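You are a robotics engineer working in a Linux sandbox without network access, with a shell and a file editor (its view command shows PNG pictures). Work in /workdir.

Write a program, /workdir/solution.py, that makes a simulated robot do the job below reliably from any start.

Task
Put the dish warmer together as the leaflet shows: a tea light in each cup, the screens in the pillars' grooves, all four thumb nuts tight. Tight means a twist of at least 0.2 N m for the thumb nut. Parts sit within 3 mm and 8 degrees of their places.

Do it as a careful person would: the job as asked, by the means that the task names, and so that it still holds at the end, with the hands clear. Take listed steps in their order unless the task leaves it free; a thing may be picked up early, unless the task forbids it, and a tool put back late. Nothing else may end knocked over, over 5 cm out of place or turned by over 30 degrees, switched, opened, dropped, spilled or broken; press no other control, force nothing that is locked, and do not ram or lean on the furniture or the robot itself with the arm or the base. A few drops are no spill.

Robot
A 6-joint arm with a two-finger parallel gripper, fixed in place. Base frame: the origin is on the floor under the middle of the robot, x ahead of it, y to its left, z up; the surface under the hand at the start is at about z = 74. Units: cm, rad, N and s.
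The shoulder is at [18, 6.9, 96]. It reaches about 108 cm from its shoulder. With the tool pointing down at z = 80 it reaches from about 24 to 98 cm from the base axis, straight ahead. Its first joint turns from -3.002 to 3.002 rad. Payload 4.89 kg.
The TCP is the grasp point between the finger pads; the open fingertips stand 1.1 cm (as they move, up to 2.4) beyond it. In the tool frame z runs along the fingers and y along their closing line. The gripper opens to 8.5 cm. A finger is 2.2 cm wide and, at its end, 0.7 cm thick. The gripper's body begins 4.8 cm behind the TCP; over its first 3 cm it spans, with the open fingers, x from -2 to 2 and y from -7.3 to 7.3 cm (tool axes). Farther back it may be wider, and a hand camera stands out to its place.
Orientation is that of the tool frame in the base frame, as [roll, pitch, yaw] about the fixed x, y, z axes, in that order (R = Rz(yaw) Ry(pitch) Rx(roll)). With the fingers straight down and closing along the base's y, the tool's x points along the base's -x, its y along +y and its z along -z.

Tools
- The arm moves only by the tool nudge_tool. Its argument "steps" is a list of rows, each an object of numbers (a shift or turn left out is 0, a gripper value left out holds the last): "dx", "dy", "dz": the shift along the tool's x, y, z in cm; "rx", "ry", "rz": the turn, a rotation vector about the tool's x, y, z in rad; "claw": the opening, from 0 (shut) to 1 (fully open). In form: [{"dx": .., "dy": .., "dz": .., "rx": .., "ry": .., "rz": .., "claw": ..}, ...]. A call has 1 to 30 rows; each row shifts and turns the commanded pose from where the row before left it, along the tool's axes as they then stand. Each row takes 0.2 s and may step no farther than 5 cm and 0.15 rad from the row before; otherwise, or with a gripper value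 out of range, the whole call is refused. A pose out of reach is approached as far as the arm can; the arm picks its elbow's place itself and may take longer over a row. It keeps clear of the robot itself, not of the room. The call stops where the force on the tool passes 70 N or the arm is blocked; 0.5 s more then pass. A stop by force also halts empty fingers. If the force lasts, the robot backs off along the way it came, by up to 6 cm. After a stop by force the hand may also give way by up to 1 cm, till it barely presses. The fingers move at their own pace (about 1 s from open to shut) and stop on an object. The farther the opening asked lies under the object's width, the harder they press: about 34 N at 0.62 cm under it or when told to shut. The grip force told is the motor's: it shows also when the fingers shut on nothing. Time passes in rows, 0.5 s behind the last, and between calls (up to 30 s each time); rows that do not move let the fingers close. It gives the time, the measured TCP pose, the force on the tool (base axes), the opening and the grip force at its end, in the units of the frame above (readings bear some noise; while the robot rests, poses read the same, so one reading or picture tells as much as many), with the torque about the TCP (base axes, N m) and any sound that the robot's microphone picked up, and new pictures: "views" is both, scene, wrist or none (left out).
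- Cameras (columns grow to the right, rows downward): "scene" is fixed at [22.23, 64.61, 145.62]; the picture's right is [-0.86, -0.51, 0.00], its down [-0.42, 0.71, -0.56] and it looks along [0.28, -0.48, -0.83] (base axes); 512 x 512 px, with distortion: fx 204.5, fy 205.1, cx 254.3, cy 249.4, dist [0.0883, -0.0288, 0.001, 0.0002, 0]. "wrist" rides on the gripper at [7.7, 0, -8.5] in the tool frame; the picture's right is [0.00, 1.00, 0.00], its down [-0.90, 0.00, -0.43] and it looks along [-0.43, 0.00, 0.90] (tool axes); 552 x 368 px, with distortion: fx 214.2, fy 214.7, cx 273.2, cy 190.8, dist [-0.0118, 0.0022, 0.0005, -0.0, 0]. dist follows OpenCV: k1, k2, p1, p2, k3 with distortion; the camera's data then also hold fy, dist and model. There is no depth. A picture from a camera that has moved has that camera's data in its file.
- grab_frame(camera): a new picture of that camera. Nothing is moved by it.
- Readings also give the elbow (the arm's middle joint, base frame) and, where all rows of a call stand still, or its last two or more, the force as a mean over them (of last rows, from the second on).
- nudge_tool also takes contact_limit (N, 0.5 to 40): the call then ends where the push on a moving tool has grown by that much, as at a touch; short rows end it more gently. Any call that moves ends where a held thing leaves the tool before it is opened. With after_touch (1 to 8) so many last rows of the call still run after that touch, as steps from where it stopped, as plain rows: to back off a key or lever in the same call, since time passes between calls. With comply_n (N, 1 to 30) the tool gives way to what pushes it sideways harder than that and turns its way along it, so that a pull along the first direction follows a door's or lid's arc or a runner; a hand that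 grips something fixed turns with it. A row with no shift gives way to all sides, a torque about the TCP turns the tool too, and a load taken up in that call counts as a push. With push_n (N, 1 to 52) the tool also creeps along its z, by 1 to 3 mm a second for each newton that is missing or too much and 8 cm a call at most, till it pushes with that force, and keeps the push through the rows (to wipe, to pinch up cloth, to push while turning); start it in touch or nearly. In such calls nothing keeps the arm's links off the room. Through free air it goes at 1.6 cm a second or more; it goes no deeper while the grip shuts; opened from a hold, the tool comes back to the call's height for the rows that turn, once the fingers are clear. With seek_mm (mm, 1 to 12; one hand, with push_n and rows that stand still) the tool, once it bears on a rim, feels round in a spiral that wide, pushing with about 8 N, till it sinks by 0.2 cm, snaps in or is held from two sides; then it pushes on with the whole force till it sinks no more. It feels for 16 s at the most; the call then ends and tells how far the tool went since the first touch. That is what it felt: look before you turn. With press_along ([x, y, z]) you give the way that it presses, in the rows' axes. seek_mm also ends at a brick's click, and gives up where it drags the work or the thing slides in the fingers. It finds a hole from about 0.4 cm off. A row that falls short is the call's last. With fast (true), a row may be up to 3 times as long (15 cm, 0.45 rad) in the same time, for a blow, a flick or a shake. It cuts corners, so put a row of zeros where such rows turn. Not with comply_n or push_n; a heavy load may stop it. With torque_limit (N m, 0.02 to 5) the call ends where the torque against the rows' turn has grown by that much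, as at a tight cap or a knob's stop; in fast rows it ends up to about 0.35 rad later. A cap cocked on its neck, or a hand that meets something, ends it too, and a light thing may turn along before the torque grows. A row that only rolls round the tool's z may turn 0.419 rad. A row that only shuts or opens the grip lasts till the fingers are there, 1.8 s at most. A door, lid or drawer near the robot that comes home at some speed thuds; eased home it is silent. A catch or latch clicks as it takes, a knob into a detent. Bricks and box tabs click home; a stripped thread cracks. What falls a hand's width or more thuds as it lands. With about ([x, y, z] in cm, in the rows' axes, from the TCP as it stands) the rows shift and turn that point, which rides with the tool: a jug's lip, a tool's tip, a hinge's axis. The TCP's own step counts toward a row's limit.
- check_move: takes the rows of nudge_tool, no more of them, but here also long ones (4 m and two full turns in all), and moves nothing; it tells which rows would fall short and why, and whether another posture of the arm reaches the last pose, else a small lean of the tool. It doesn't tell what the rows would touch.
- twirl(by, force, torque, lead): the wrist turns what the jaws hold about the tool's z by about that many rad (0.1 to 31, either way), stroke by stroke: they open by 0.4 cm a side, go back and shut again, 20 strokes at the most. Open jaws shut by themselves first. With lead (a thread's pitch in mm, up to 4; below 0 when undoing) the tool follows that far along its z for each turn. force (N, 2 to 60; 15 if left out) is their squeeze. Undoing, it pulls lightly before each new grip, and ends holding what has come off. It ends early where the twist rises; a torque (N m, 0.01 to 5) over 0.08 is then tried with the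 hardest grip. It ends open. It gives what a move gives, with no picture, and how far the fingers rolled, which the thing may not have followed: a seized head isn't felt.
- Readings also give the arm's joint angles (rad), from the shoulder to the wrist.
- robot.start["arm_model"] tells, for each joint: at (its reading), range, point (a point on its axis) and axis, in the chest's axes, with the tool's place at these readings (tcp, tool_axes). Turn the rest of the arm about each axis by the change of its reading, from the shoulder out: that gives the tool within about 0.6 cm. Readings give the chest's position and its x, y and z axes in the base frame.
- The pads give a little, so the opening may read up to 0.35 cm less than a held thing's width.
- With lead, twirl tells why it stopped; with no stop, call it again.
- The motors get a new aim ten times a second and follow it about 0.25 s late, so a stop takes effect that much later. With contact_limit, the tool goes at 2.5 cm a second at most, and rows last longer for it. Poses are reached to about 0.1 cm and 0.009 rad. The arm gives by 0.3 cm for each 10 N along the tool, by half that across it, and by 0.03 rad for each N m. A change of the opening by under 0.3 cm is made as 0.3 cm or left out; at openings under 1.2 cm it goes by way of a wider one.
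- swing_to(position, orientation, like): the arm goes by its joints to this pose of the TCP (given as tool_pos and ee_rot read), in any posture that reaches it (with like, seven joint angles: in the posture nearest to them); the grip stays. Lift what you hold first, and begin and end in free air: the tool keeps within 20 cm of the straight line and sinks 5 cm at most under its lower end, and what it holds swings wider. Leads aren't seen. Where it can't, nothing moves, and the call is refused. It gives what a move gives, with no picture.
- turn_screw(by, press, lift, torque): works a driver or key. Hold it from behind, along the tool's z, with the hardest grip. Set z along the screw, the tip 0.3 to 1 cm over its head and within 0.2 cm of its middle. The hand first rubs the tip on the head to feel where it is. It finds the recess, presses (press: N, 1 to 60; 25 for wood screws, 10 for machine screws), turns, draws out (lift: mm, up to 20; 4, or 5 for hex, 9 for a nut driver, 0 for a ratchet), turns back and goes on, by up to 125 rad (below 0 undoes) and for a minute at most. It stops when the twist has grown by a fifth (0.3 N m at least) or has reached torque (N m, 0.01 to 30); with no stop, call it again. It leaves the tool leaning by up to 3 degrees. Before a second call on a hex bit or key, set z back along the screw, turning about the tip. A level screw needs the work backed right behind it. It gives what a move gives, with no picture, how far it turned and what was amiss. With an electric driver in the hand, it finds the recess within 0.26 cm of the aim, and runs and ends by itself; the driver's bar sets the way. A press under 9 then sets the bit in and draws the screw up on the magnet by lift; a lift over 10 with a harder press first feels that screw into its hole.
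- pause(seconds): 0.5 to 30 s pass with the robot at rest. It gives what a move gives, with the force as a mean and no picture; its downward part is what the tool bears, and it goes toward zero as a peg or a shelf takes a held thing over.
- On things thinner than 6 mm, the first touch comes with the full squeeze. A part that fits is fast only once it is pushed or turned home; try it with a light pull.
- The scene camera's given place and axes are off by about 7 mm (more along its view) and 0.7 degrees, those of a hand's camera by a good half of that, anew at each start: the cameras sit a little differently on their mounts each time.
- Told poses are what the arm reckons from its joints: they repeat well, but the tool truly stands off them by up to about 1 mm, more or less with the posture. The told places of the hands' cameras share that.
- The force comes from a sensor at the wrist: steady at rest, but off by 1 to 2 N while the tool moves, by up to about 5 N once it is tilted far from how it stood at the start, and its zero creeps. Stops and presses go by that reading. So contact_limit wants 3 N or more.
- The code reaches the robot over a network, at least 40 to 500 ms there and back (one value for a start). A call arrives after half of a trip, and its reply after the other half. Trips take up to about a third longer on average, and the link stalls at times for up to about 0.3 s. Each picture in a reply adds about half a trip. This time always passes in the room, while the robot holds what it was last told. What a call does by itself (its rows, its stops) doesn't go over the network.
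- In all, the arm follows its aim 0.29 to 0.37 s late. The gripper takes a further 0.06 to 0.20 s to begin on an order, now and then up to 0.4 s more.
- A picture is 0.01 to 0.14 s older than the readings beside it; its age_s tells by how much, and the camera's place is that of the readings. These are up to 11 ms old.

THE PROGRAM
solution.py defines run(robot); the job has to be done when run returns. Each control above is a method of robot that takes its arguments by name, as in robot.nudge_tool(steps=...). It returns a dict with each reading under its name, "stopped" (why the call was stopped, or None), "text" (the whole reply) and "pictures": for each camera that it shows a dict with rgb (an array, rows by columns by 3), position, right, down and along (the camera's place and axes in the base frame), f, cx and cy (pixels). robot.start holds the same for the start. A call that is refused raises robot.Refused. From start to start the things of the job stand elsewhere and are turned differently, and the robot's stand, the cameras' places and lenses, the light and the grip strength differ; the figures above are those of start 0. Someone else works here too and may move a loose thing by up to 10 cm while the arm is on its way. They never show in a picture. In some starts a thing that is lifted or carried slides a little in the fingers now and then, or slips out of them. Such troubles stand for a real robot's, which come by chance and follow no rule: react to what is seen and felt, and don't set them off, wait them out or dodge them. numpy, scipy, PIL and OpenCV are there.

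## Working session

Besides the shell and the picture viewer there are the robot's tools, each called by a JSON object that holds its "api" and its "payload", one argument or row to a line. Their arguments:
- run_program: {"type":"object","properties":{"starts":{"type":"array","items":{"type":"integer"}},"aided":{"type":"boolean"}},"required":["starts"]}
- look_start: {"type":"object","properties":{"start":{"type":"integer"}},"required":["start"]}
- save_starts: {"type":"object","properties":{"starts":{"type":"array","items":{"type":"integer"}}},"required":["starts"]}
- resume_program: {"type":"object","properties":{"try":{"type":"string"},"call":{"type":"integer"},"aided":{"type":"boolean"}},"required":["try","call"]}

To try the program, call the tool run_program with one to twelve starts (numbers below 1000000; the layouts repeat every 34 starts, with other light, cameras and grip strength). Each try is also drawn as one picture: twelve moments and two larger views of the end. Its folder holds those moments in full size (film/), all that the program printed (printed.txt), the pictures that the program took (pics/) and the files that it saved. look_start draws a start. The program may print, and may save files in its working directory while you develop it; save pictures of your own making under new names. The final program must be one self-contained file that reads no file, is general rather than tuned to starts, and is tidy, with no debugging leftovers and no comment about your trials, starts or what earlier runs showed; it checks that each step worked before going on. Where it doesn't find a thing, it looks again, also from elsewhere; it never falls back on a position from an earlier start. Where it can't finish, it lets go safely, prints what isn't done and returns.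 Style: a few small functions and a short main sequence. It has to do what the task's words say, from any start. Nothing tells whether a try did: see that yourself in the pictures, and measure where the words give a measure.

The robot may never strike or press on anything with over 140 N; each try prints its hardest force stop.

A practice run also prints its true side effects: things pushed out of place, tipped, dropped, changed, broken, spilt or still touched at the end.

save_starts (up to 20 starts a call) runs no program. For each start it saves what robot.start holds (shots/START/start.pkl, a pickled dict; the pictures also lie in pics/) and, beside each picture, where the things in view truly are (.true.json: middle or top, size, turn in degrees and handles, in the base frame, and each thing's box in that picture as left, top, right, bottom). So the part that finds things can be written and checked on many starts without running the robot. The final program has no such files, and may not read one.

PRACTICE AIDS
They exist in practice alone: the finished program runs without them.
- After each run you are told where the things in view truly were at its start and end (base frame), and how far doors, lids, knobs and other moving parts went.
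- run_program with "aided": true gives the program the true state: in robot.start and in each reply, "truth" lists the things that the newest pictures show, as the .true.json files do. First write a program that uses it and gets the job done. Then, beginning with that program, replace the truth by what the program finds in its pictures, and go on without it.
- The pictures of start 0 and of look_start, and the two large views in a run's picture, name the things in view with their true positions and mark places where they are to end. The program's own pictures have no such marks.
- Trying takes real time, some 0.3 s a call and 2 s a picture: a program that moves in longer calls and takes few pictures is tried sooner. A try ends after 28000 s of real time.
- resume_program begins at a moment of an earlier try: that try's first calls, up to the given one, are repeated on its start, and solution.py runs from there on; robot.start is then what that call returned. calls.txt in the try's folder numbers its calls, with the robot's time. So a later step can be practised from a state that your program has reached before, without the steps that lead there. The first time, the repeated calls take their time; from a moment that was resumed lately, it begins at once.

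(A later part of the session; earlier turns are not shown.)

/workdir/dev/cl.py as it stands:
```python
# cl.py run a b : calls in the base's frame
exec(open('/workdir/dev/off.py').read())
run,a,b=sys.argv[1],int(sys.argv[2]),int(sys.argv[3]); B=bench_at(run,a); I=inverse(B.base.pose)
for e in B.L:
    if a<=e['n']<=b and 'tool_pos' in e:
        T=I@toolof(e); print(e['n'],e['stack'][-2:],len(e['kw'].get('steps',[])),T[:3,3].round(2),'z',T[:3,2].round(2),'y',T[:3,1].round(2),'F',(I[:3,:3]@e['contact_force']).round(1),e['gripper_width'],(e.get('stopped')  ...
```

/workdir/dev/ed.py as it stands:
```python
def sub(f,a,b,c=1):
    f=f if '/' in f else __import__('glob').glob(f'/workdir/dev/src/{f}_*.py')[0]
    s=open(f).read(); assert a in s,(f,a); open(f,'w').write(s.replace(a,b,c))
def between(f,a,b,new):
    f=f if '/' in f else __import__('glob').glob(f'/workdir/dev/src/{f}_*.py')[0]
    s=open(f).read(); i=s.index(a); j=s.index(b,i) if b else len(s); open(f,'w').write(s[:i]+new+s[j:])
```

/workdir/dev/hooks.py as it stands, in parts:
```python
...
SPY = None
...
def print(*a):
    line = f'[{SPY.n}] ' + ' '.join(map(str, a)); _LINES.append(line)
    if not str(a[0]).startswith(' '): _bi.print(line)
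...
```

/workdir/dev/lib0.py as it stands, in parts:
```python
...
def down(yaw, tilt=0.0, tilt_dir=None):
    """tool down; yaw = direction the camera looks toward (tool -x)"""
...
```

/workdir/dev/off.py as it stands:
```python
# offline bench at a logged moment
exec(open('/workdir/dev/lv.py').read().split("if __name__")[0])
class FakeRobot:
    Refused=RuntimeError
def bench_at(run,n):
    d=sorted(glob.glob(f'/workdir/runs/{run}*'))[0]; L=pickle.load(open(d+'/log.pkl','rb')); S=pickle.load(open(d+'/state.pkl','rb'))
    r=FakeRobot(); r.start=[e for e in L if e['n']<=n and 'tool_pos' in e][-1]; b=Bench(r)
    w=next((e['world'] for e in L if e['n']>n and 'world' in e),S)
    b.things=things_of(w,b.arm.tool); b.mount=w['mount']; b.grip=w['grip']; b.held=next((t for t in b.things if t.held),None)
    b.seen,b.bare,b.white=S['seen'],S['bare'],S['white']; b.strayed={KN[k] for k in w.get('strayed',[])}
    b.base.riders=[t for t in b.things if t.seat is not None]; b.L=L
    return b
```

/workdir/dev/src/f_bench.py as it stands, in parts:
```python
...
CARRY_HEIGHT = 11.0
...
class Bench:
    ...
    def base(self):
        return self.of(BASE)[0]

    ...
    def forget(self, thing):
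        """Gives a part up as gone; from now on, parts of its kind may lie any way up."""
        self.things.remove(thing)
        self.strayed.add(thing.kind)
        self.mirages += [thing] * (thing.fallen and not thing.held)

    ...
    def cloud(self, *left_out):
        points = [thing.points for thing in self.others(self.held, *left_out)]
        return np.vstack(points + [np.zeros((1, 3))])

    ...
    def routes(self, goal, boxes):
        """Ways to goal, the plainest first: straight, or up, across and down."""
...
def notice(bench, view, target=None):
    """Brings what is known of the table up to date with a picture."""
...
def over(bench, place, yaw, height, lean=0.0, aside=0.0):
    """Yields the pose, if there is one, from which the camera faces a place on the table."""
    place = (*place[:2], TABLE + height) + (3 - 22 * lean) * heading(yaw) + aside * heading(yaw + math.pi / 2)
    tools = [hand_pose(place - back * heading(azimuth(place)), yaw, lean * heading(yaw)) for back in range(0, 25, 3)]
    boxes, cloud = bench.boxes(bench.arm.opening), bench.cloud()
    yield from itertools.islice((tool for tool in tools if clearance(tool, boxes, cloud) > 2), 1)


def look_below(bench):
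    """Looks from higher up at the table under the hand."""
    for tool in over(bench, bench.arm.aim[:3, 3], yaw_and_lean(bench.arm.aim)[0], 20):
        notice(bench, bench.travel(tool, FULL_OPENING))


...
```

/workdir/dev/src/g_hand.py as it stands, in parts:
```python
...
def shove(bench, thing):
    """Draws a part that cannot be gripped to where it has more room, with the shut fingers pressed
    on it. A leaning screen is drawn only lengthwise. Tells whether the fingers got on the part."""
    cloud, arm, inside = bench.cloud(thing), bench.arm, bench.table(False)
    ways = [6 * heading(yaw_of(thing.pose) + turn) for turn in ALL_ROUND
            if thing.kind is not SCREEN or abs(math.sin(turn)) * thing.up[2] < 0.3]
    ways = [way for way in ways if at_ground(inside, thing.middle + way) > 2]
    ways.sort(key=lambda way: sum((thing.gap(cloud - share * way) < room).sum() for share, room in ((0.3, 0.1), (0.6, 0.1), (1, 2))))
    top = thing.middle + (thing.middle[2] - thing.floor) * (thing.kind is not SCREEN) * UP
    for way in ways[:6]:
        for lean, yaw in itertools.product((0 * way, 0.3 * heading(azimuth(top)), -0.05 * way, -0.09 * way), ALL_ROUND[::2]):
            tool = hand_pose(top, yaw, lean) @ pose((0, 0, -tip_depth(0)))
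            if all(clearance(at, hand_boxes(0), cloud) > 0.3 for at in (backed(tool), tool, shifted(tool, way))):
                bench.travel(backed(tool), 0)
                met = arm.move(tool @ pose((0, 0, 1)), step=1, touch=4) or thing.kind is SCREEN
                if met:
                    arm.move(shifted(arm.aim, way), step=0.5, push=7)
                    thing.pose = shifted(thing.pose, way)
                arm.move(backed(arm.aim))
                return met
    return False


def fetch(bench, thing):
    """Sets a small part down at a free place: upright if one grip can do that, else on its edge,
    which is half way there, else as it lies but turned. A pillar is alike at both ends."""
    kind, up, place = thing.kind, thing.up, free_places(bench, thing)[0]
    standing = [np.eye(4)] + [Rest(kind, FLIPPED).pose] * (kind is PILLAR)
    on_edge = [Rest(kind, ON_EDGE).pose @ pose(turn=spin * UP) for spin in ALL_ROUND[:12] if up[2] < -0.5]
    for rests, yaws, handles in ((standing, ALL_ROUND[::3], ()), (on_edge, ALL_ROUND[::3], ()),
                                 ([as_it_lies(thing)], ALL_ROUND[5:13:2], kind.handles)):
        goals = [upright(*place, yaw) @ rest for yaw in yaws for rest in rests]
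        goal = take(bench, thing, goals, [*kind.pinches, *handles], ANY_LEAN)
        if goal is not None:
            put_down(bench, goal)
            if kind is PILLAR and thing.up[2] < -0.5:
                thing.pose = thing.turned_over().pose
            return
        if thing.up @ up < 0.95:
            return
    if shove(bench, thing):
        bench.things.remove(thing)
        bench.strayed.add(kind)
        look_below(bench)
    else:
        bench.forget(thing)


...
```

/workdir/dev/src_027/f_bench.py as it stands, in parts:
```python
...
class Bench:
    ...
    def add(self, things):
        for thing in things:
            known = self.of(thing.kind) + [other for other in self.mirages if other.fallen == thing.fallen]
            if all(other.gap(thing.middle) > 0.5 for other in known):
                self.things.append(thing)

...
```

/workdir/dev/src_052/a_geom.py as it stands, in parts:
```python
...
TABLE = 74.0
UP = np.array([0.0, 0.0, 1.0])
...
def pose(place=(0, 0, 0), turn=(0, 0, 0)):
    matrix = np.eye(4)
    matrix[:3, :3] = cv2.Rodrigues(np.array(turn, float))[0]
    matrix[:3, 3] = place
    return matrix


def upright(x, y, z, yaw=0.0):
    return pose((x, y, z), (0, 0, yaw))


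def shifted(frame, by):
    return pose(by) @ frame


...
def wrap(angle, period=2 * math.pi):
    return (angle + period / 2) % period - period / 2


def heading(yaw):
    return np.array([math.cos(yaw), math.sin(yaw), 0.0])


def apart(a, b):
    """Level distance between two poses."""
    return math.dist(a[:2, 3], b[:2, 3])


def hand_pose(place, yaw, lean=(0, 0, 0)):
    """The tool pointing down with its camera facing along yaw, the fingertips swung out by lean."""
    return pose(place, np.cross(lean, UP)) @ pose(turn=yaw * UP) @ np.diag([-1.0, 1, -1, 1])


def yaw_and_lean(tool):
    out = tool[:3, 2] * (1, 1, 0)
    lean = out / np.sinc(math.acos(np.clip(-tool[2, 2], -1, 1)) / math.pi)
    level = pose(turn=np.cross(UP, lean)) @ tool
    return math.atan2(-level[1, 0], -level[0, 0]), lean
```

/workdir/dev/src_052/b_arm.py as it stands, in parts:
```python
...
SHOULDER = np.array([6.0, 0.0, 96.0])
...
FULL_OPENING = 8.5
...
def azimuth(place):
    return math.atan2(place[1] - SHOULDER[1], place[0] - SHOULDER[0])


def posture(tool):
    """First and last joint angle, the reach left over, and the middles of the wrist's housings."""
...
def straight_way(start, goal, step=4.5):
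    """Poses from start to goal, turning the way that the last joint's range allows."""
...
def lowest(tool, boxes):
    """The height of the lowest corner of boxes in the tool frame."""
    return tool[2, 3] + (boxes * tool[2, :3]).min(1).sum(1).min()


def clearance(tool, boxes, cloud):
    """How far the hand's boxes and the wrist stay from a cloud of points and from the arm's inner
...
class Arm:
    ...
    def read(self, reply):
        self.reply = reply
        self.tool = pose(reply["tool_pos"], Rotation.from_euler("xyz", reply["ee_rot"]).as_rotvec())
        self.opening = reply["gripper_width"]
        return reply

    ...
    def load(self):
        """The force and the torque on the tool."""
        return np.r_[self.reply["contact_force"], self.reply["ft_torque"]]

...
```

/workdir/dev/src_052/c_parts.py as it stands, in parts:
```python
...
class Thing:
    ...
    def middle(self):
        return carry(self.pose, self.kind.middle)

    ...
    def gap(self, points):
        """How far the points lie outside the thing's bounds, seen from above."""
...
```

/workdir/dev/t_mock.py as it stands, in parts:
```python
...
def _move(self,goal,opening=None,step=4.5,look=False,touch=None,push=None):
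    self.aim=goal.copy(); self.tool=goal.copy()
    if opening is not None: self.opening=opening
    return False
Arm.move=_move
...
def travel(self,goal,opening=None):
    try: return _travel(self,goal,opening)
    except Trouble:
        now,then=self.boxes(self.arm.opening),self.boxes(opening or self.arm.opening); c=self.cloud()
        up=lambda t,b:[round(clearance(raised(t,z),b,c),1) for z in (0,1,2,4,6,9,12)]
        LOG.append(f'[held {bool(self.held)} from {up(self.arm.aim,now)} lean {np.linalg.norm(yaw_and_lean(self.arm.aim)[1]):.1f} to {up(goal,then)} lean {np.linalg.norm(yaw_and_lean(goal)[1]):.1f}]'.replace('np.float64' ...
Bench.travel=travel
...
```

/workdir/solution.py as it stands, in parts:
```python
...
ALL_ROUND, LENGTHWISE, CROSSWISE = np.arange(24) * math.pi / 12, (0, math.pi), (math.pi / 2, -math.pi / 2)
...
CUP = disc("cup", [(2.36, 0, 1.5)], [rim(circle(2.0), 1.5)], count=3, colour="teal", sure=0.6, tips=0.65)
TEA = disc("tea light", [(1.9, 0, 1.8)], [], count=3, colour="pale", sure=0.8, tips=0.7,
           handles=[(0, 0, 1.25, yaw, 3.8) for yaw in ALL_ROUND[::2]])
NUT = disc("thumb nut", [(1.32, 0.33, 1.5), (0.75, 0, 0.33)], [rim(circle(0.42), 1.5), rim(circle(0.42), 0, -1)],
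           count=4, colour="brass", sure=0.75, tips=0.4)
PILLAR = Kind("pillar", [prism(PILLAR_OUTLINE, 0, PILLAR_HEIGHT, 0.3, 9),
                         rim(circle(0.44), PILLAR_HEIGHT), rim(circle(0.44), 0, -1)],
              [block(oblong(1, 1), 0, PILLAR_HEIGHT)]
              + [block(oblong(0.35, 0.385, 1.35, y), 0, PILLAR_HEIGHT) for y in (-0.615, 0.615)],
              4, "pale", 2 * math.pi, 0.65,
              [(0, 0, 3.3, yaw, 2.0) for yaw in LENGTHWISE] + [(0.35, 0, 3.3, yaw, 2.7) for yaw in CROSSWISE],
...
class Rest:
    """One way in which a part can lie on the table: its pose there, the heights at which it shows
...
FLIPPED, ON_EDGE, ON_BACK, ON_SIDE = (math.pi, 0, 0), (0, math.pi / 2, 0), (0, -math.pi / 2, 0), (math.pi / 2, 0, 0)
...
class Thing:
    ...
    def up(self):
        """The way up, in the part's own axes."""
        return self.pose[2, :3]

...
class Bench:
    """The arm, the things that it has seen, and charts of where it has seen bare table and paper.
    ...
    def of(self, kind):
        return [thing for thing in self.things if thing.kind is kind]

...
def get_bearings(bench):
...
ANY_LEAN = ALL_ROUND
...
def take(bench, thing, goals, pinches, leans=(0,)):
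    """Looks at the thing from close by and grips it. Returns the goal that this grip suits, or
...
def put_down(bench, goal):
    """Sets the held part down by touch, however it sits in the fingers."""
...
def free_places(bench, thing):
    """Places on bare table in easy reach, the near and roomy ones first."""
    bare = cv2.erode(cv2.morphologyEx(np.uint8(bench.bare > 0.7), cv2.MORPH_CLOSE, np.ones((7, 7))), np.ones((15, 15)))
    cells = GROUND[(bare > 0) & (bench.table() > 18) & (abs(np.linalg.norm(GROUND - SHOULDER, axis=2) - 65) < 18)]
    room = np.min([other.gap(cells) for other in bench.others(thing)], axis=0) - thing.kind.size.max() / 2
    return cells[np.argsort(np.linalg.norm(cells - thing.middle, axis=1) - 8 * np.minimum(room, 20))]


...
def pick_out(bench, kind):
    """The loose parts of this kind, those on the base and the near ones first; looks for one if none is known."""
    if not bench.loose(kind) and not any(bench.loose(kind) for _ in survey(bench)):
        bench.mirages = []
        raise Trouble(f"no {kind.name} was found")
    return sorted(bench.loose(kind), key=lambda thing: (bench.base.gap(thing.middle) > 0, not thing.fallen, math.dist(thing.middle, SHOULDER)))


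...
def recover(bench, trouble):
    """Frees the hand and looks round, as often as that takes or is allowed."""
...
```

```bash
cd /workdir; python - <<'E'
s=open('dev/t_mock.py').read()
s=s.replace("    if opening is not None: self.opening=opening\n    return False","    if opening is not None: self.opening=opening\n    return touch==4 and self.opening==0")
s=s.replace("LOG.append(f'[held {bool","print('   lean',(yaw_and_lean(goal)[1]@heading(azimuth(goal[:3,3]))).round(2),'yaw rel',round(wrap(yaw_and_lean(goal)[0]-azimuth(goal[:3,3])),2),'left',posture(goal)[1:3],'r',math.dist(goal[:2,3],SHOULDER[:2]),'z',goal[2,3],'base r',math.dist(self.base.middle[:2],SHOULDER[:2]))\n        LOG.append(f'[held {bool")
open('dev/t_mock.py','w').write(s)
E
(timeout 560 python dev/t_mock.py 1 110 0.6 > /tmp/m0.txt 2>&1 &) ; timeout 560 python dev/t_mock.py 2 110 2.5 > /tmp/m1.txt 2>&1; sleep 40; cat /tmp/m0.txt /tmp/m1.txt | sed 's/np.float64//g; s/[()]//g' | cut -c1-190
```

```text
   lean -0.25 yaw rel -0.3 left 0.12256464692387722, 0.8107289336528254 r 84.67951458090235 z 82.1148334938222 base r 69.90023764347558
6 045_start67 thumb nut up [0. 0. 1.] by base 0.21 r 83 ['[held False from [3.0, 3.0, 3.0, 3.0, 3.0, 3.0, 3.0] lean 0.0 to [2.0, 2.0, -1.0, -1.0, -1.0, -1.0, -1.0] lean 0.3]'] there is no cl
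8 044_start61 pillar up [0. 1. 0.] by base 0.31 r 85 ['shove True', 6.2, 2.7, 2.7] ok 1
23 045_start96 pillar up [0. 0. 1.] by screen 0.44 r 75 ['shove True', 2.7] ok 1
25 044_start58 thumb nut up [0. 1. 0.] by grate 0.01 r 82 ['shove True', 1.5, 2.6, 2.6] ok 3
   lean -0.33 yaw rel 2.54 left -2.6747194664150347, 0.7144426648246025 r 82.96304857447068 z 80.98014090855933 base r 69.8951424701985
29 045_start67 thumb nut up [-1.   0.2  0. ] by base 0.16 r 82 ['[held False from [3.0, 3.0, 3.0, 3.0, 3.0, 3.0, 3.0] lean 0.0 to [1.3, -1.0, -1.0, -1.0, -1.0, -1.0, -1.0] lean 0.3]'] there 
   lean -0.25 yaw rel -2.88 left 2.7664397791572997, 0.7418817552292865 r 84.95162877610198 z 80.6659447543886 base r 69.8951424701985
35 045_start67 thumb nut up [-0. -0. -1.] by base 0.32 r 84 ['[held False from [3.0, 3.0, 3.0, 3.0, 3.0, 3.0, 3.0] lean 0.0 to [1.6, 1.4, -1.0, -1.0, -1.0, -1.0, -1.0] lean 0.3]'] there is n
37 044_start59 thumb nut up [ 0.4 -0.9  0. ] by base 0.56 r 56 ['shove True', 2.6, 2.6] ok 1
43 045_start67 thumb nut up [-0. -0. -1.] by base 0.37 r 58 [2.6, 2.6, 1.5, 2.6, 2.6] ok 5
45 045_start69 thumb nut up [ 1.  -0.3  0. ] by base 0.31 r 60 ['shove True', 2.6, 2.6] ok 1
57 044_start64 pillar up [1. 0. 0.] by screen 0.54 r 96 ['shove True', 'shove True', 2.0, 2.0] ok 1
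66 044_start65 pillar up [0. 1. 0.] by rack 0.06 r 69 ['shove True', 2.7, 2.0] ok 1
67 045_start69 thumb nut up [-0.3 -1.   0. ] by base 0.16 r 72 ['shove True', 2.6, 2.6, 2.6] ok 2
74 045_start71 thumb nut up [0.4 0.9 0. ] by base 0.21 r 81 ['shove True', 2.6, 2.6, 2.6] ok 2
81 045_start71 thumb nut up [0. 1. 0.] by grate 0.25 r 83 ['shove True', 'shove True', 1.5, 2.6, 2.6, 2.6] ok 2
[False, 1, 3, True, 1, 20, True, 2, 39, True, 3, 32, True, 4, 11, True, 5, 1, True, 6, 1]
11 044_start62 tea light up [1.  0.3 0. ] by pillar 0.92 r 74 ['shove True', 3.8, 3.8] ok 3
12 045_start96 tea light up [-0.2  1.   0. ] by pillar 0.91 r 75 ['shove True', 1.8, 3.8, 3.8] ok 4
23 045_start69 thumb nut up [0. 0. 1.] by base 0.51 r 67 ['shove True', 2.6] ok 7
28 044_start61 thumb nut up [ 0. -0. -1.] by grate 0.68 r 86 ['shove True', 2.6, 2.6, 2.6, 2.6] ok 5
31 045_start68 pillar up [1. 0. 0.] by rack 0.96 r 62 ['shove True', 'shove True', 2.0, 2.0] ok 1
36 045_start72 thumb nut up [0. 0. 1.] by base 0.91 r 90 ['shove True', 2.6] ok 6
37 044_start64 tea light up [ 1.  -0.3  0. ] by thumb nut 1.8 r 67 ['shove True', 'shove True', 'shove True', 3.8, 1.8, 3.8, 3.8] ok 5
   lean -0.22 yaw rel 2.57 left -2.767451186516596, 0.6752247416728352 r 85.75594378248384 z 80.6659447543886 base r 71.41051706911564
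39 045_start74 thumb nut up [0. 0. 1.] by base 0.8 r 85 ['[held False from [3.0, 3.0, 3.0, 3.0, 3.0, 3.0, 3.0] lean 0.0 to [1.8, -1.0, -1.0, -1.0, -1.0, -1.0, -1.0] lean 0.3]'] there is no c
41 044_start59 cup up [0.2 1.  0. ] by thumb nut 0.03 r 60 [1.5, 1.5, 1.5, 4.7, 4.7] ok 2
42 045_start72 thumb nut up [ 0. -0. -1.] by base 1.3 r 81 [2.6, 1.5, 1.5, 2.6, 2.6] ok 1
56 044_start58 tea light up [-0.7  0.7  0. ] by grate 0.62 r 103 ['shove False'] no tea light was found 0
78 044_start64 tea light up [0. 0. 1.] by grate 1.94 r 113 ['shove False'] no tea light was found 0
107 045_start74 cup up [-1.   0.1  0. ] by base 0.57 r 82 ['shove True', 4.7, 4.7, 4.7] ok 2
[False, 1, 3, True, 1, 22, True, 2, 36, True, 3, 32, True, 4, 7, True, 5, 3, True, 7, 1]
```

```bash
cd /workdir; python - <<'E'
exec(open('/workdir/dev/ed.py').read())
between('f','    def routes(self','    def travel(','''    def routes(self, goal, boxes):
        """Ways to goal, the plainest first: straight, or up, across and down. The later ones begin
        by drawing back along the fingers, and cross with the hand upright."""
        def aloft(tool, height, radius, leaning):
            yaw, lean = yaw_and_lean(tool)
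            tool = hand_pose(tool[:3, 3], yaw, leaning * lean)
            inward = max(0, math.dist(tool[:2, 3], SHOULDER[:2]) - radius) * heading(azimuth(tool[:3, 3]))
            return shifted(tool, max(0, TABLE + height - lowest(tool, boxes)) * UP - inward)
        if apart(self.arm.aim, goal) < 10 and clearance(self.arm.aim, boxes, self.cloud()) > 0.5:
            yield [goal]
        for (back, leaning), height, radius in itertools.product(
                ((0, 1), (5, 1), (0, 0)), (CARRY_HEIGHT, 16, 22, 29), (120, 86, 80, 68)):
            start = self.arm.aim @ pose((0, 0, -back))
            first, last = (aloft(tool, height, radius, leaning) for tool in (start, goal))
            way = straight_way(first, last)
            middle = way[len(way) // 2]
            middle[:2, 3] = (SHOULDER + 50 * heading(azimuth(middle[:3, 3])))[:2]
            for bend in ([], [middle]):
                yield [start] * bool(back) + [first, *bend, last, goal]

''')
E
python - <<'E'
exec(open('/workdir/dev/dv.py').read())
rng=np.random.default_rng(0); e=0
for _ in range(200):
    t=hand_pose(rng.normal(0,9,3),rng.uniform(-3,3),np.r_[rng.normal(0,.4,2),0])@pose(turn=rng.normal(0,.05,3))
    e=max(e,abs(hand_pose(t[:3,3],*yaw_and_lean(t))-t).max())
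print(e)
E
(timeout 560 python dev/t_mock.py 1 110 0.6 > /tmp/m0.txt 2>&1 &) ; timeout 560 python dev/t_mock.py 3 110 1.0 > /tmp/m1.txt 2>&1; sleep 40; cat /tmp/m0.txt /tmp/m1.txt | grep -v ' ok ' | sed 's/np.float64//g; s/[()]//g' | cut -c1-230
```

```text
5.551115123125783e-16
[True, 1, 20, True, 2, 40, True, 3, 33, True, 4, 12, True, 5, 1, True, 6, 1]
9 044_start58 thumb nut up [0. 0. 1.] by base 0.53 r 92 ['shove False'] no thumb nut was found 3
97 044_start58 tea light up [-0.7  0.7  0. ] by leaflet 0.55 r 97 ['shove True', 'shove True', 'shove True', 'shove True', 'shove True', 'shove True', 'shove True', 'shove True', 'shove True', 'shove True'] the tea light cannot be
99 044_start57 cup up [-0. -0. -1.] by leaflet 0.25 r 104 ['shove False'] no cup was found 0
108 044_start64 tea light up [0.3 0.9 0. ] by grate 0.33 r 111 ['shove False'] no tea light was found 0
[False, 1, 3, False, 10, 1, True, 1, 22, True, 2, 39, True, 3, 31, True, 4, 9, True, 5, 3]
```

```bash
cd /workdir; python - <<'E'
exec(open('/workdir/dev/ed.py').read())
sub('g','''    ways.sort(key=lambda way: sum((thing.gap(cloud - share * way) < room).sum() for share, room in ((0.3, 0.1), (0.6, 0.1), (1, 2))))
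''','''    ways.sort(key=lambda way: 0.05 * math.dist(thing.middle + way, SHOULDER)
              + sum((thing.gap(cloud - share * way) < room).sum() for share, room in ((0.3, 0.1), (0.6, 0.1), (1, 2))))
''')
sub('g','''    if shove(bench, thing):
        bench.things.remove(thing)
        bench.strayed.add(kind)
        look_below(bench)
    else:
        bench.forget(thing)
''','''    make_room(bench, thing)
''')
sub('g','''def fetch(bench, thing):''','''def make_room(bench, thing):
    """Looks closely at a small part that no grip suits, shoves it, and sees how it lies then."""
    for tool in over(bench, thing.middle, azimuth(thing.middle), 15):
        notice(bench, bench.travel(tool, FULL_OPENING), thing)
    if thing not in bench.things:
        return
    if not shove(bench, thing):
        return bench.forget(thing)
    bench.things.remove(thing)
    bench.strayed.add(thing.kind)
    look_below(bench)


def fetch(bench, thing):''')
E
cat dev/chaos.py; ls dev/chaos*; python - <<'E'
import json,glob,collections
c=collections.Counter()
for f in glob.glob('/workdir/shots/*/pics/*.true.json'):
    for t in json.load(open(f))['things']: c[t['name']]+=1
print(c)
E
```

```text
# ---- development only: parts are dropped on purpose, to exercise the recovery
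CHAOS = {'thumb nut': 0.8}
LATE = {'cup': 0.7, 'tea light': 0.7, 'pillar': 0.4, 'screen': 0.5, 'grate': 0.5, 'thumb nut': 0.3}
SEED = 0
_rng = None; _dropped = set()
_bring = bring
def bring(bench, seat, entry):
    global _rng
    if _rng is None: _rng = np.random.default_rng(int(abs(bench.base.middle[0]) * 100) + SEED)
    key = (bench.held.kind.name, len(bench.base.riders)); arm = bench.arm
    if key not in _dropped and _rng.random() < CHAOS.get(key[0], 0):
        _dropped.add(key); yaw = yaw_and_lean(arm.aim)[0]
        arm.move(raised(arm.aim, 3), step=1.5)
        for _ in range(20):
            tilt = _rng.uniform(-1, 1) * (0.25 if bench.held.kind.large else 0.7)
            t = hand_pose(arm.aim[:3, 3] + _rng.uniform(5, 9) * UP, yaw, tilt * heading(yaw))
            if clearance(t, bench.boxes(arm.opening), bench.cloud()) > 0.5: break
        arm.move(t); arm.fingers(arm.opening + 0.8)
        raise Trouble('the held thing left the tool (test)')
    goal = _bring(bench, seat, entry)
    if key not in _dropped and _rng.random() < LATE.get(key[0], 0):
        _dropped.add(key)
        if key[0] in ('cup', 'tea light') and _rng.random() < 0.6: arm.move(shifted(arm.aim, (*_rng.uniform(-2, 2, 2), _rng.uniform(0, 5))))
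        arm.fingers(arm.opening + 0.8)
        raise Trouble('the held thing left the tool (late test)')
    _dropped.add(key)
    return goal
_put_down = put_down
def put_down(bench, goal):
    k = bench.held.kind; _put_down(bench, goal)
    nm = {'cup': 'candle cup', 'pillar': 'grooved pillar', 'screen': 'wind screen', 'grate': 'top grate'}.get(k.name, k.name)
    T = sorted([t for t in SPY.truth if t['name'] == nm], key=lambda t: math.dist(t['centre'][:2], goal[:2, 3]))[:1]
    print('put down', k.name, carry(goal, k.middle).round(1), 'tilt', round(math.degrees(math.acos(np.clip(goal[2, 2], -1, 1)))), [(t['centre'], t['tilt']) for t in T])
dev/chaos.py
dev/chaos_screen.py
Counter({'grooved pillar': 272, 'candle cup': 204, 'tea light': 204, 'wind screen': 134, 'thumb nut': 134, 'warmer base': 68, 'top grate': 68})
```

```bash
cd /workdir; cat > dev/exp_shove.py <<'E'

NM = {'cup': 'candle cup', 'pillar': 'grooved pillar'}
def tell(bench, what, kind, place):
    T = sorted([t for t in SPY.truth if t['name'] == NM.get(kind.name, kind.name)], key=lambda t: math.dist(t['centre'][:2], place[:2]))[:1]
    B = sorted(bench.of(kind), key=lambda t: math.dist(t.middle[:2], place[:2]))[:1]
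    print(what, kind.name, np.round(place, 1), 'truth', [(t['centre'], t['tilt']) for t in T], 'belief', [(t.middle.round(1), t.up.round(1)) for t in B], len(bench.of(kind)))
    return B[0]
def _run(robot):
    bench = Bench(robot); get_bearings(bench)
    for kind in (NUT, TEA, CUP, PILLAR):
        try:
            thing = pick_out(bench, kind)[0]; tell(bench, 'before', kind, thing.middle)
            make_room(bench, thing); thing = tell(bench, 'shoved', kind, thing.middle)
            if not thing.fallen:
                place = free_places(bench, thing)[0]
                goals = [upright(*place, yaw) @ Rest(kind, ON_EDGE).pose @ pose(turn=spin * UP) for yaw in ALL_ROUND[::3] for spin in (ALL_ROUND[:12] if kind is not PILLAR else ALL_ROUND[::6])]
                goal = take(bench, thing, goals, kind.pinches, ANY_LEAN); put_down(bench, goal); bench.strayed.add(kind)
                tell(bench, 'on edge', kind, thing.middle)
            make_room(bench, thing); thing = tell(bench, 'shoved', kind, thing.middle)
            for _ in range(3):
                if thing.fallen: fetch(bench, thing); tell(bench, 'fetched', kind, thing.middle)
        except Exception as e:
            recover(bench, e); bench.troubles = 0
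E
cat dev/src/*.py dev/hooks.py dev/exp_shove.py > solution.py; python -c "import solution"; rm -rf __pycache__
```

```text
(no output)
```

{"api": "run_program", "payload": {
  "starts": [1,2,5],
  "aided": true
}}

```text
start 1: the program ran to its end; ended at 380 s after 129 calls; force stops 0; side effects: none; picture: runs/053_start1/film.png
truly, at the start (base frame, cm): warmer base middle [65.2, -27.0, 78.5], turned -134.0 degrees; candle cup middle [48.1, -41.5, 74.7], turned 10.0 degrees; tea light middle [61.6, -48.0, 74.9], turned 3.0 degrees; candle cup middle [71.7, -41.9, 74.7], turned 23.0 degrees; tea light middle [42.4, -57.1, 74.9], turned 70.0 degrees; candle cup middle [27.9, -40.4, 74.7], turned 51.0 degrees; tea light middle [41.4, -45.3, 74.9], turned 127.0 degrees; grooved pillar middle [49.3, -12.8, 77.1], turned 128.0 degrees; grooved pillar middle [77.7, -36.8, 77.1], turned 108.0 degrees; grooved pillar middle [60.9, -56.6, 77.1], turned -58.0 degrees; grooved pillar middle [22.6, -30.2, 77.1], turned 145.0 degrees; wind screen middle [83.4, -14.1, 76.9], turned -45.0 degrees; wind screen middle [79.9, -17.6, 76.9], turned -45.0 degrees; top grate middle [99.3, -11.5, 75.1], turned 139.0 degrees; thumb nut middle [56.2, -44.6, 74.7], turned 167.0 degrees; thumb nut middle [51.5, -58.8, 74.7], turned -103.0 degrees
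truly, at the end (base frame, cm): warmer base middle [65.2, -27.0, 78.5], turned -134.0 degrees; candle cup middle [36.4, -36.5, 74.8], turned -40.0 degrees; tea light middle [61.6, -48.0, 74.9], turned 3.0 degrees; candle cup middle [71.7, -41.9, 74.7], turned 23.0 degrees; tea light middle [42.4, -57.1, 74.9], turned 70.0 degrees; candle cup middle [27.9, -40.4, 74.7], turned 51.0 degrees; tea light middle [23.0, -60.1, 74.9], turned 134.0 degrees; grooved pillar middle [49.0, -3.7, 77.1], turned 90.0 degrees; grooved pillar middle [77.7, -36.8, 77.1], turned 108.0 degrees; grooved pillar middle [60.9, -56.6, 77.1], turned -58.0 degrees; grooved pillar middle [22.6, -30.2, 77.1], turned 145.0 degrees; wind screen middle [83.4, -14.1, 76.9], turned -45.0 degrees; wind screen middle [79.9, -17.6, 76.9], turned -45.0 degrees; top grate middle [99.3, -11.5, 75.1], turned 139.0 degrees; thumb nut middle [36.5, -23.0, 74.7], turned -124.0 degrees
5.0, -43.6, 75.3], 90)] belief [(array([  5.1, -43.6,  75.3]), array([-1.,  0.,  0.]))] 3
[38] fetch thumb nut [  5.1 -43.6  75.3] up [-1.  0.  0.]
[48] fetched thumb nut [  4.  -44.   74.8] truth [([4.1, -44.0, 74.7], 0)] belief [(array([  4. , -44. ,  74.8]), array([0., 0., 1.]))] 3
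[48] before tea light [ 40.9 -44.7  74.9] truth [([41.4, -45.3, 74.9], 0)] belief [(array([ 40.9, -44.7,  74.9]), array([0., 0., 1.]))] 3
[55] shoved tea light [ 37.3 -41.1  74.9] truth [([37.6, -41.5, 74.9], 0)] belief [(array([ 37.7, -41.5,  74.9]), array([0., 0., 1.]))] 3
[65] on edge tea light [ 23.7 -59.4  75.9] truth [([23.6, -59.8, 75.9], 90)] belief [(array([ 23.7, -59.4,  75.9]), array([1. , 0.3, 0. ]))] 3
[71] shoved tea light [ 22.2 -53.7  75.9] truth [([22.8, -59.0, 75.9], 90)] belief [(array([ 22.9, -59. ,  75.9]), array([-1.,  0.,  0.]))] 3
[71] fetch tea light [ 22.9 -59.   75.9] up [-1.  0.  0.]
[79] fetched tea light [ 22.9 -59.9  74.9] truth [([23.0, -60.1, 74.9], 0)] belief [(array([ 22.9, -59.9,  74.9]), array([0., 0., 1.]))] 3
[79] before cup [ 27.9 -40.3  74.8] truth [([27.9, -40.4, 74.7], 0)] belief [(array([ 27.9, -40.3,  74.8]), array([0., 0., 1.]))] 3
[84] shoved cup [ 28.  -40.4  74.8] truth [([27.9, -40.4, 74.7], 0)] belief [(array([ 48.2, -41.5,  74.8]), array([0., 0., 1.]))] 2
[96] on edge cup [ 36.4 -40.6  76.3] truth [([36.1, -40.2, 76.4], 90)] belief [(array([ 36.4, -40.6,  76.3]), array([-1. ,  0.3,  0. ]))] 2
[102] shoved cup [ 33.1 -35.1  76.4] truth [([36.4, -36.5, 74.8], 0)] belief [(array([ 36.5, -36.5,  74.8]), array([0., 0., 1.]))] 3
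[102] before pillar [ 22.6 -30.1  77.1] truth [([22.6, -30.2, 77.1], 0)] belief [(array([ 22.6, -30.1,  77.1]), array([0., 0., 1.]))] 4
[103] shoved pillar [ 22.7 -30.2  77.1] truth [([22.6, -30.2, 77.1], 0)] belief [(array([ 49.4, -12.8,  77.1]), array([0., 0., 1.]))] 3
[114] on edge pillar [48.9 -7.1 75.3] truth [([49.0, -7.1, 75.3], 90)] belief [(array([48.9, -7.1, 75.3]), array([-1., -0., -0.]))] 3
[120] shoved pillar [43.3 -5.6 75.4] truth [([43.8, -5.7, 75.3], 90)] belief [(array([44.4, -5.7, 75. ]), array([0., 1., 0.]))] 3
[120] fetch pillar [44.4 -5.7 75. ] up [0. 1. 0.]
[121] fetched pillar [43.8 -5.7 75.4] truth [([43.8, -5.7, 75.3], 90)] belief [(array([43.8, -5.7, 75.4]), array([-1.,  0.,  0.]))] 3
[121] fetch pillar [43.8 -5.7 75.4] up [-1.  0.  0.]
[129] fetched pillar [49.  -3.6 77.1] truth [([49.0, -3.7, 77.1], 0)] belief [(array([49. , -3.6, 77.1]), array([0., 0., 1.]))] 3
cpu 45 seated 0

start 2: the program ran to its end; ended at 405 s after 122 calls; force stops 0; side effects: none; picture: runs/053_start2/film.png
truly, at the start (base frame, cm): warmer base middle [75.7, -26.2, 78.5], turned -135.0 degrees; candle cup middle [77.1, -5.6, 74.7], turned -156.0 degrees; tea light middle [73.1, -73.6, 74.9], turned -158.0 degrees; candle cup middle [40.3, -31.7, 74.7], turned -130.0 degrees; tea light middle [74.0, -44.3, 74.9], turned 95.0 degrees; candle cup middle [69.7, -59.2, 74.7], turned -116.0 degrees; tea light middle [55.1, -34.4, 74.9], turned 23.0 degrees; grooved pillar middle [49.0, -62.8, 77.1], turned -22.0 degrees; grooved pillar middle [62.9, -45.5, 77.1], turned -25.0 degrees; grooved pillar middle [34.9, -38.3, 77.1], turned -36.0 degrees; grooved pillar middle [62.2, -57.9, 77.1], turned -48.0 degrees; wind screen middle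 [94.0, -10.6, 76.9], turned -45.0 degrees; wind screen middle [90.5, -14.1, 76.9], turned -45.0 degrees; top grate middle [105.5, 2.5, 75.1], turned 153.0 degrees; thumb nut middle [56.8, -52.7, 74.7], turned -34.0 degrees; thumb nut middle [47.1, -50.5, 74.7], turned 18.0 degrees
truly, at the end (base frame, cm): warmer base middle [75.7, -26.2, 78.5], turned -135.0 degrees; candle cup middle [77.1, -5.6, 74.7], turned -156.0 degrees; tea light middle [73.1, -73.6, 74.9], turned -158.0 degrees; candle cup middle [40.3, -31.7, 74.7], turned -130.0 degrees; tea light middle [74.0, -44.3, 74.9], turned 95.0 degrees; candle cup middle [77.0, 16.0, 74.8], turned 64.0 degrees; tea light middle [50.4, -31.8, 74.9], turned 23.0 degrees; grooved pillar middle [49.0, -62.8, 77.1], turned -22.0 degrees; grooved pillar middle [62.9, -45.5, 77.1], turned -25.0 degrees; grooved pillar middle [16.4, -39.8, 75.3], turned 164.0 degrees; grooved pillar middle [62.2, -57.9, 77.1], turned -48.0 degrees; wind screen middle [94.0, -10.6, 76.9], turned -45.0 degrees; wind screen middle [90.5, -14.1, 76.9], turned -45.0 degrees; top grate middle [105.5, 2.5, 75.1], turned 153.0 degrees; thumb nut middle [56.8, -52.7, 74.7], turned -34.0 degrees; thumb nut middle [47.3, -12.9, 74.7], turned -16.0 degrees
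4  74.9] truth [([55.1, -34.4, 74.9], 0)] belief [(array([ 55.2, -34.4,  74.9]), array([0., 0., 1.]))] 3
[45] shoved tea light [ 50.  -31.4  74.9] truth [([50.3, -31.7, 74.9], 0)] belief [(array([ 50.4, -31.7,  74.9]), array([0., 0., 1.]))] 3
[51] Trouble: matmul: Input operand 0 does not have enough dimensions (has 0, gufunc core with signature (n?,k),(k,m?)->(n?,m?) requires 1).
BUG Traceback (most recent call last):
  File "solution.py", line 2000, in _run
    goal = take(bench, thing, goals, kind.pinches, ANY_LEAN); put_down(bench, goal); bench.strayed.add(kind)
                                                              ~~~~~~~~^^^^^^^^^^^^^
  File "solution.py", line 1232, in put_down
    tool, thing = goal @ inverse(bench.grip), bench.held
                  ~~~~~^~~~~~~~~~~~~~~~~~~~~
ValueError: matmul: Input operand 0 does not have enough dimensions (has 0, gufunc core with signature (n?,k),(k,m?)->(n?,m?) requires 1)

[55] before cup [ 40.3 -31.6  74.8] truth [([40.3, -31.7, 74.7], 0)] belief [(array([ 40.3, -31.6,  74.8]), array([0., 0., 1.]))] 3
[59] shoved cup [ 40.4 -31.6  74.8] truth [([40.3, -31.7, 74.7], 0)] belief [(array([ 69.8, -59.1,  74.8]), array([0., 0., 1.]))] 2
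[71] on edge cup [75.4 14.4 76.3] truth [([75.6, 14.3, 76.4], 90)] belief [(array([75.4, 14.4, 76.3]), array([0.3, 1. , 0. ]))] 2
[77] shoved cup [69.8 12.8 76.4] truth [([72.5, 12.8, 74.7], 180)] belief [(array([72.5, 12.8, 74.8]), array([ 0.,  0., -1.]))] 2
[77] fetch cup [72.5 12.8 74.8] up [ 0.  0. -1.]
[85] fetched cup [76.6 15.5 76.4] truth [([76.8, 15.2, 76.4], 90)] belief [(array([76.6, 15.5, 76.4]), array([ 1. ,  0.3, -0. ]))] 2
[85] fetch cup [76.6 15.5 76.4] up [ 1.   0.3 -0. ]
[96] fetched cup [76.9 16.  74.7] truth [([77.0, 16.0, 74.8], 0)] belief [(array([76.9, 16. , 74.7]), array([ 0., -0.,  1.]))] 2
[96] before pillar [ 35.  -38.3  77.1] truth [([34.9, -38.3, 77.1], 0)] belief [(array([ 35. , -38.3,  77.1]), array([0., 0., 1.]))] 4
[103] shoved pillar [ 31.2 -33.6  77.1] truth [([31.3, -33.8, 77.1], 0)] belief [(array([ 31.4, -33.8,  77.1]), array([0., 0., 1.]))] 4
[111] on edge pillar [ 24.2 -38.8  76. ] truth [([24.1, -38.8, 75.3], 90)] belief [(array([ 24.2, -38.8,  76. ]), array([ 1., -0., -0.]))] 4
[117] shoved pillar [ 21.1 -33.6  75.4] truth [([21.1, -33.8, 75.3], 90)] belief [(array([ 21.2, -33.8,  75.4]), array([1., 0., 0.]))] 4
[117] fetch pillar [ 21.2 -33.8  75.4] up [1. 0. 0.]
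[118] Trouble: the pillar is not where it was seen.
cpu 36 seated 0

start 5: the program ran to its end; ended at 297 s after 94 calls; force stops 0; side effects: dw nut2 on the floor; picture: runs/053_start5/film.png
truly, at the start (base frame, cm): warmer base middle [69.7, -38.4, 78.5], turned -138.0 degrees; candle cup middle [39.1, -45.8, 74.7], turned -16.0 degrees; tea light middle [51.3, -31.2, 74.9], turned 116.0 degrees; candle cup middle [39.1, -57.7, 74.7], turned 10.0 degrees; tea light middle [58.4, -66.1, 74.9], turned 22.0 degrees; candle cup middle [53.4, -78.5, 74.7], turned -31.0 degrees; tea light middle [36.8, -72.6, 74.9], turned -172.0 degrees; grooved pillar middle [47.0, -50.6, 77.1], turned -85.0 degrees; grooved pillar middle [65.6, -64.2, 77.1], turned 103.0 degrees; grooved pillar middle [82.0, -48.8, 77.1], turned 47.0 degrees; grooved pillar middle [32.4, -48.9, 77.1], turned -141.0 degrees; wind screen middle [87.0, -24.7, 76.9], turned -45.0 degrees; wind screen middle [83.4, -28.3, 76.9], turned -45.0 degrees; top grate middle [102.8, -12.1, 75.1], turned 61.0 degrees; thumb nut middle [44.6, -71.6, 74.7], turned 167.0 degrees; thumb nut middle [62.5, -57.2, 74.7], turned 111.0 degrees
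truly, at the end (base frame, cm): warmer base middle [69.7, -38.4, 78.5], turned -138.0 degrees; candle cup middle [39.1, -45.8, 74.8], turned -16.0 degrees; tea light middle [45.1, -22.8, 74.9], turned -30.0 degrees; candle cup middle [39.1, -57.7, 74.7], turned 10.0 degrees; tea light middle [58.4, -66.1, 74.9], turned 22.0 degrees; candle cup middle [53.4, -78.5, 74.7], turned -31.0 degrees; tea light middle [36.8, -72.6, 74.9], turned -172.0 degrees; grooved pillar middle [14.2, -55.7, 77.1], turned 45.0 degrees; grooved pillar middle [65.6, -64.2, 77.1], turned 103.0 degrees; grooved pillar middle [82.0, -48.8, 77.1], turned 47.0 degrees; grooved pillar middle [30.0, -45.2, 75.0], turned -152.0 degrees; wind screen middle [87.0, -24.7, 76.9], turned -45.0 degrees; wind screen middle [83.4, -28.3, 76.9], turned -45.0 degrees; top grate middle [102.8, -12.1, 75.1], turned 61.0 degrees; thumb nut middle [44.6, -71.6, 74.7], turned 167.0 degrees; thumb nut middle [62.5, -57.2, 74.7], turned 111.0 degrees
ouble: stopped in row 20: the held thing left the tool; the commanded pose is now the measured one.
[33] DROP thumb nut put_down tool [ 15.9 -54.1  87.9] from [ 26.5 -60.9] on base [-50.4  24.5  13.9] [([44.6, -71.6, 74.7], 0)]
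[35] before tea light [ 51.6 -32.4  74.9] truth [([51.3, -31.2, 74.9], 0)] belief [(array([ 51.6, -32.4,  74.9]), array([0., 0., 1.]))] 3
[41] shoved tea light [ 46.1 -28.3  74.9] truth [([46.4, -28.4, 74.9], 0)] belief [(array([ 46.4, -28.5,  74.9]), array([0., 0., 1.]))] 3
[49] on edge tea light [ 47.9 -22.   75.9] truth [([47.9, -21.9, 75.9], 90)] belief [(array([ 47.9, -22. ,  75.9]), array([1. , 0.3, 0. ]))] 3
[55] shoved tea light [ 42.7 -19.1  75.9] truth [([45.1, -22.8, 74.9], 0)] belief [(array([ 45.1, -22.9,  74.9]), array([0., 0., 1.]))] 3
[55] before cup [ 39.1 -45.9  74.8] truth [([39.1, -45.8, 74.7], 0)] belief [(array([ 39.1, -45.9,  74.8]), array([0., 0., 1.]))] 3
[59] shoved cup [ 39.1 -45.8  74.8] truth [([39.1, -45.8, 74.8], 0)] belief [(array([ 39.1, -57.8,  74.8]), array([0., 0., 1.]))] 2
[59] Trouble: matmul: Input operand 0 does not have enough dimensions (has 0, gufunc core with signature (n?,k),(k,m?)->(n?,m?) requires 1).
BUG Traceback (most recent call last):
  File "solution.py", line 2000, in _run
    goal = take(bench, thing, goals, kind.pinches, ANY_LEAN); put_down(bench, goal); bench.strayed.add(kind)
                                                              ~~~~~~~~^^^^^^^^^^^^^
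  File "solution.py", line 1232, in put_down
    tool, thing = goal @ inverse(bench.grip), bench.held
                  ~~~~~^~~~~~~~~~~~~~~~~~~~~
ValueError: matmul: Input operand 0 does not have enough dimensions (has 0, gufunc core with signature (n?,k),(k,m?)->(n?,m?) requires 1)

[63] before pillar [ 32.3 -49.   77.1] truth [([32.4, -48.9, 77.1], 0)] belief [(array([ 32.3, -49. ,  77.1]), array([0., 0., 1.]))] 4
[69] shoved pillar [ 30.  -43.5  77.1] truth [([30.0, -45.2, 75.0], 90)] belief [(array([ 47. , -50.7,  77.1]), array([0., 0., 1.]))] 3
[80] on edge pillar [ 17.1 -56.   76.1] truth [([17.3, -55.9, 75.3], 90)] belief [(array([ 17.1, -56. ,  76.1]), array([ 1., -0.,  0.]))] 4
[86] shoved pillar [ 15.8 -50.1  75.4] truth [([15.9, -50.1, 75.3], 90)] belief [(array([ 15.8, -50.2,  75.4]), array([1., 0., 0.]))] 4
[86] fetch pillar [ 15.8 -50.2  75.4] up [1. 0. 0.]
[94] fetched pillar [ 14.2 -55.7  77.1] truth [([14.2, -55.7, 77.1], 0)] belief [(array([ 14.2, -55.7,  77.1]), array([0., 0., 1.]))] 4
cpu 32 seated 0
```

View /workdir/runs/053_start5/film.png

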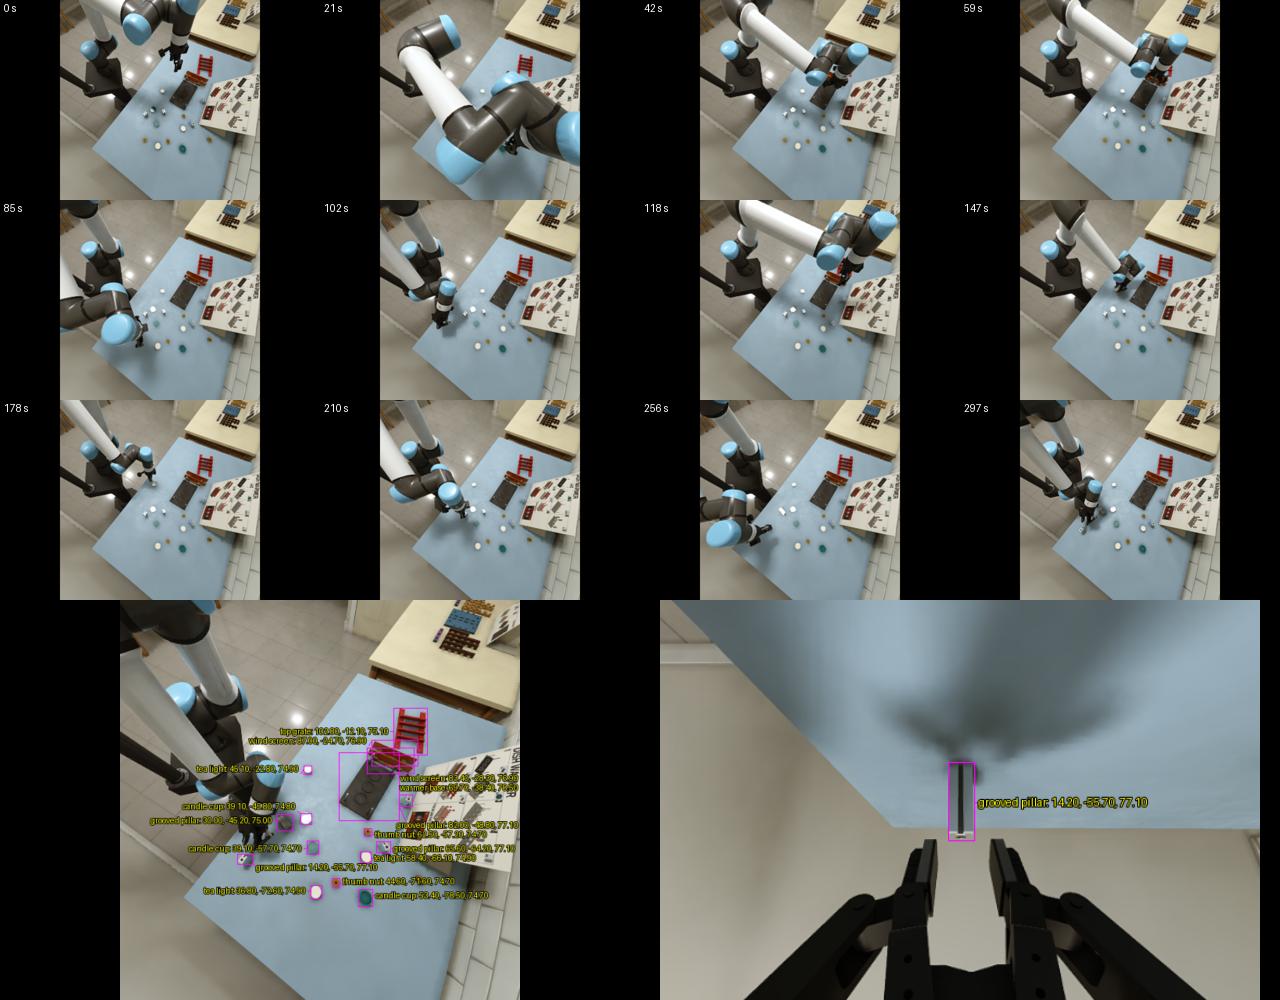

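```bash
cd /workdir; head -12 runs/053_start5/printed.txt; python dev/cl.py 053_start5 24 35 | cut -c1-200; python dev/lv.py 053_start2 3 1 116-121
```

```text
[17] before thumb nut [ 29.1 -67.2  74.8] truth [([44.6, -71.6, 74.7], 0)] belief [(array([ 29.1, -67.2,  74.8]), array([0., 0., 1.]))] 4
[23] shoved thumb nut [ 26.6 -60.8  74.8] truth [([44.6, -71.6, 74.7], 0)] belief [(array([ 26.6, -60.9,  74.8]), array([0., 0., 1.]))] 4
[29] Trouble: stopped in row 20: the held thing left the tool; the commanded pose is now the measured one.
[33] DROP thumb nut put_down tool [ 15.9 -54.1  87.9] from [ 26.5 -60.9] on base [-50.4  24.5  13.9] [([44.6, -71.6, 74.7], 0)]
[35] before tea light [ 51.6 -32.4  74.9] truth [([51.3, -31.2, 74.9], 0)] belief [(array([ 51.6, -32.4,  74.9]), array([0., 0., 1.]))] 3
[41] shoved tea light [ 46.1 -28.3  74.9] truth [([46.4, -28.4, 74.9], 0)] belief [(array([ 46.4, -28.5,  74.9]), array([0., 0., 1.]))] 3
[49] on edge tea light [ 47.9 -22.   75.9] truth [([47.9, -21.9, 75.9], 90)] belief [(array([ 47.9, -22. ,  75.9]), array([1. , 0.3, 0. ]))] 3
[55] shoved tea light [ 42.7 -19.1  75.9] truth [([45.1, -22.8, 74.9], 0)] belief [(array([ 45.1, -22.9,  74.9]), array([0., 0., 1.]))] 3
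[55] before cup [ 39.1 -45.9  74.8] truth [([39.1, -45.8, 74.7], 0)] belief [(array([ 39.1, -45.9,  74.8]), array([0., 0., 1.]))] 3
[59] shoved cup [ 39.1 -45.8  74.8] truth [([39.1, -45.8, 74.8], 0)] belief [(array([ 39.1, -57.8,  74.8]), array([0., 0., 1.]))] 2
[59] Trouble: matmul: Input operand 0 does not have enough dimensions (has 0, gufunc core with signature (n?,k),(k,m?)->(n?,m?) requires 1).
BUG Traceback (most recent call last):
24 ['take'] 10 [-41.67   9.52   7.59] z [-0.63  0.32 -0.71] y [0.45 0.89 0.  ] F [-1.   0.7  0.2] 4.39 
25 ['take'] 1 [-41.75   9.64   7.59] z [-0.63  0.32 -0.71] y [0.45 0.89 0.  ] F [-0.9  1.1  0.1] 4.39 
26 ['take'] 5 [-46.17  11.81   2.62] z [-0.63  0.32 -0.71] y [0.45 0.89 0.  ] F [-0.3  1.3  0.4] 4.39 
27 ['take', 'shut_on'] 2 [-46.15  11.82   2.61] z [-0.63  0.33 -0.71] y [0.46 0.89 0.  ] F [-0.3  0.8  0.6] 2.68 
28 ['put_down'] 3 [-46.15  11.89  14.56] z [-0.63  0.33 -0.71] y [0.46 0.89 0.  ] F [-0.8  1.4 -0.7] 2.68 
29 ['put_down'] 20 [-50.39  24.48  13.88] z [-0.7  -0.04 -0.71] y [ 0.05 -1.    0.01] F [-1.9  0.3  0.6] 0.0 stopped in row 20: the held thing left t
30 ['free_hand', 'free_hand'] 0 [-50.39  24.5   13.87] z [-0.7  -0.04 -0.71] y [ 0.05 -1.    0.01] F [-1.6  0.1  0.7] 0.0 
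31 ['free_hand', 'let_go'] 2 [-50.39  24.5   13.87] z [-0.7  -0.04 -0.71] y [ 0.05 -1.    0.01] F [-2.1  0.2  0.7] 1.08 
32 ['free_hand', 'let_go'] 6 [-45.43  24.81  18.89] z [-0.7  -0.04 -0.71] y [ 0.05 -1.    0.01] F [-1.3  0.  -0.6] 1.08 
34 ['look_again', 'look_below'] 10 [-48.47  24.59  20.04] z [-0. -0. -1.] y [ 0.05 -1.    0.  ] F [-0.2  0.3 -0.1] 8.48 
35 ['recover', 'look_again'] 16 [ 0.84 -2.94 26.92] z [-0.   -0.01 -1.  ] y [ 0.96  0.29 -0.  ] F [-1.2 -0.6 -0.6] 8.48 
```

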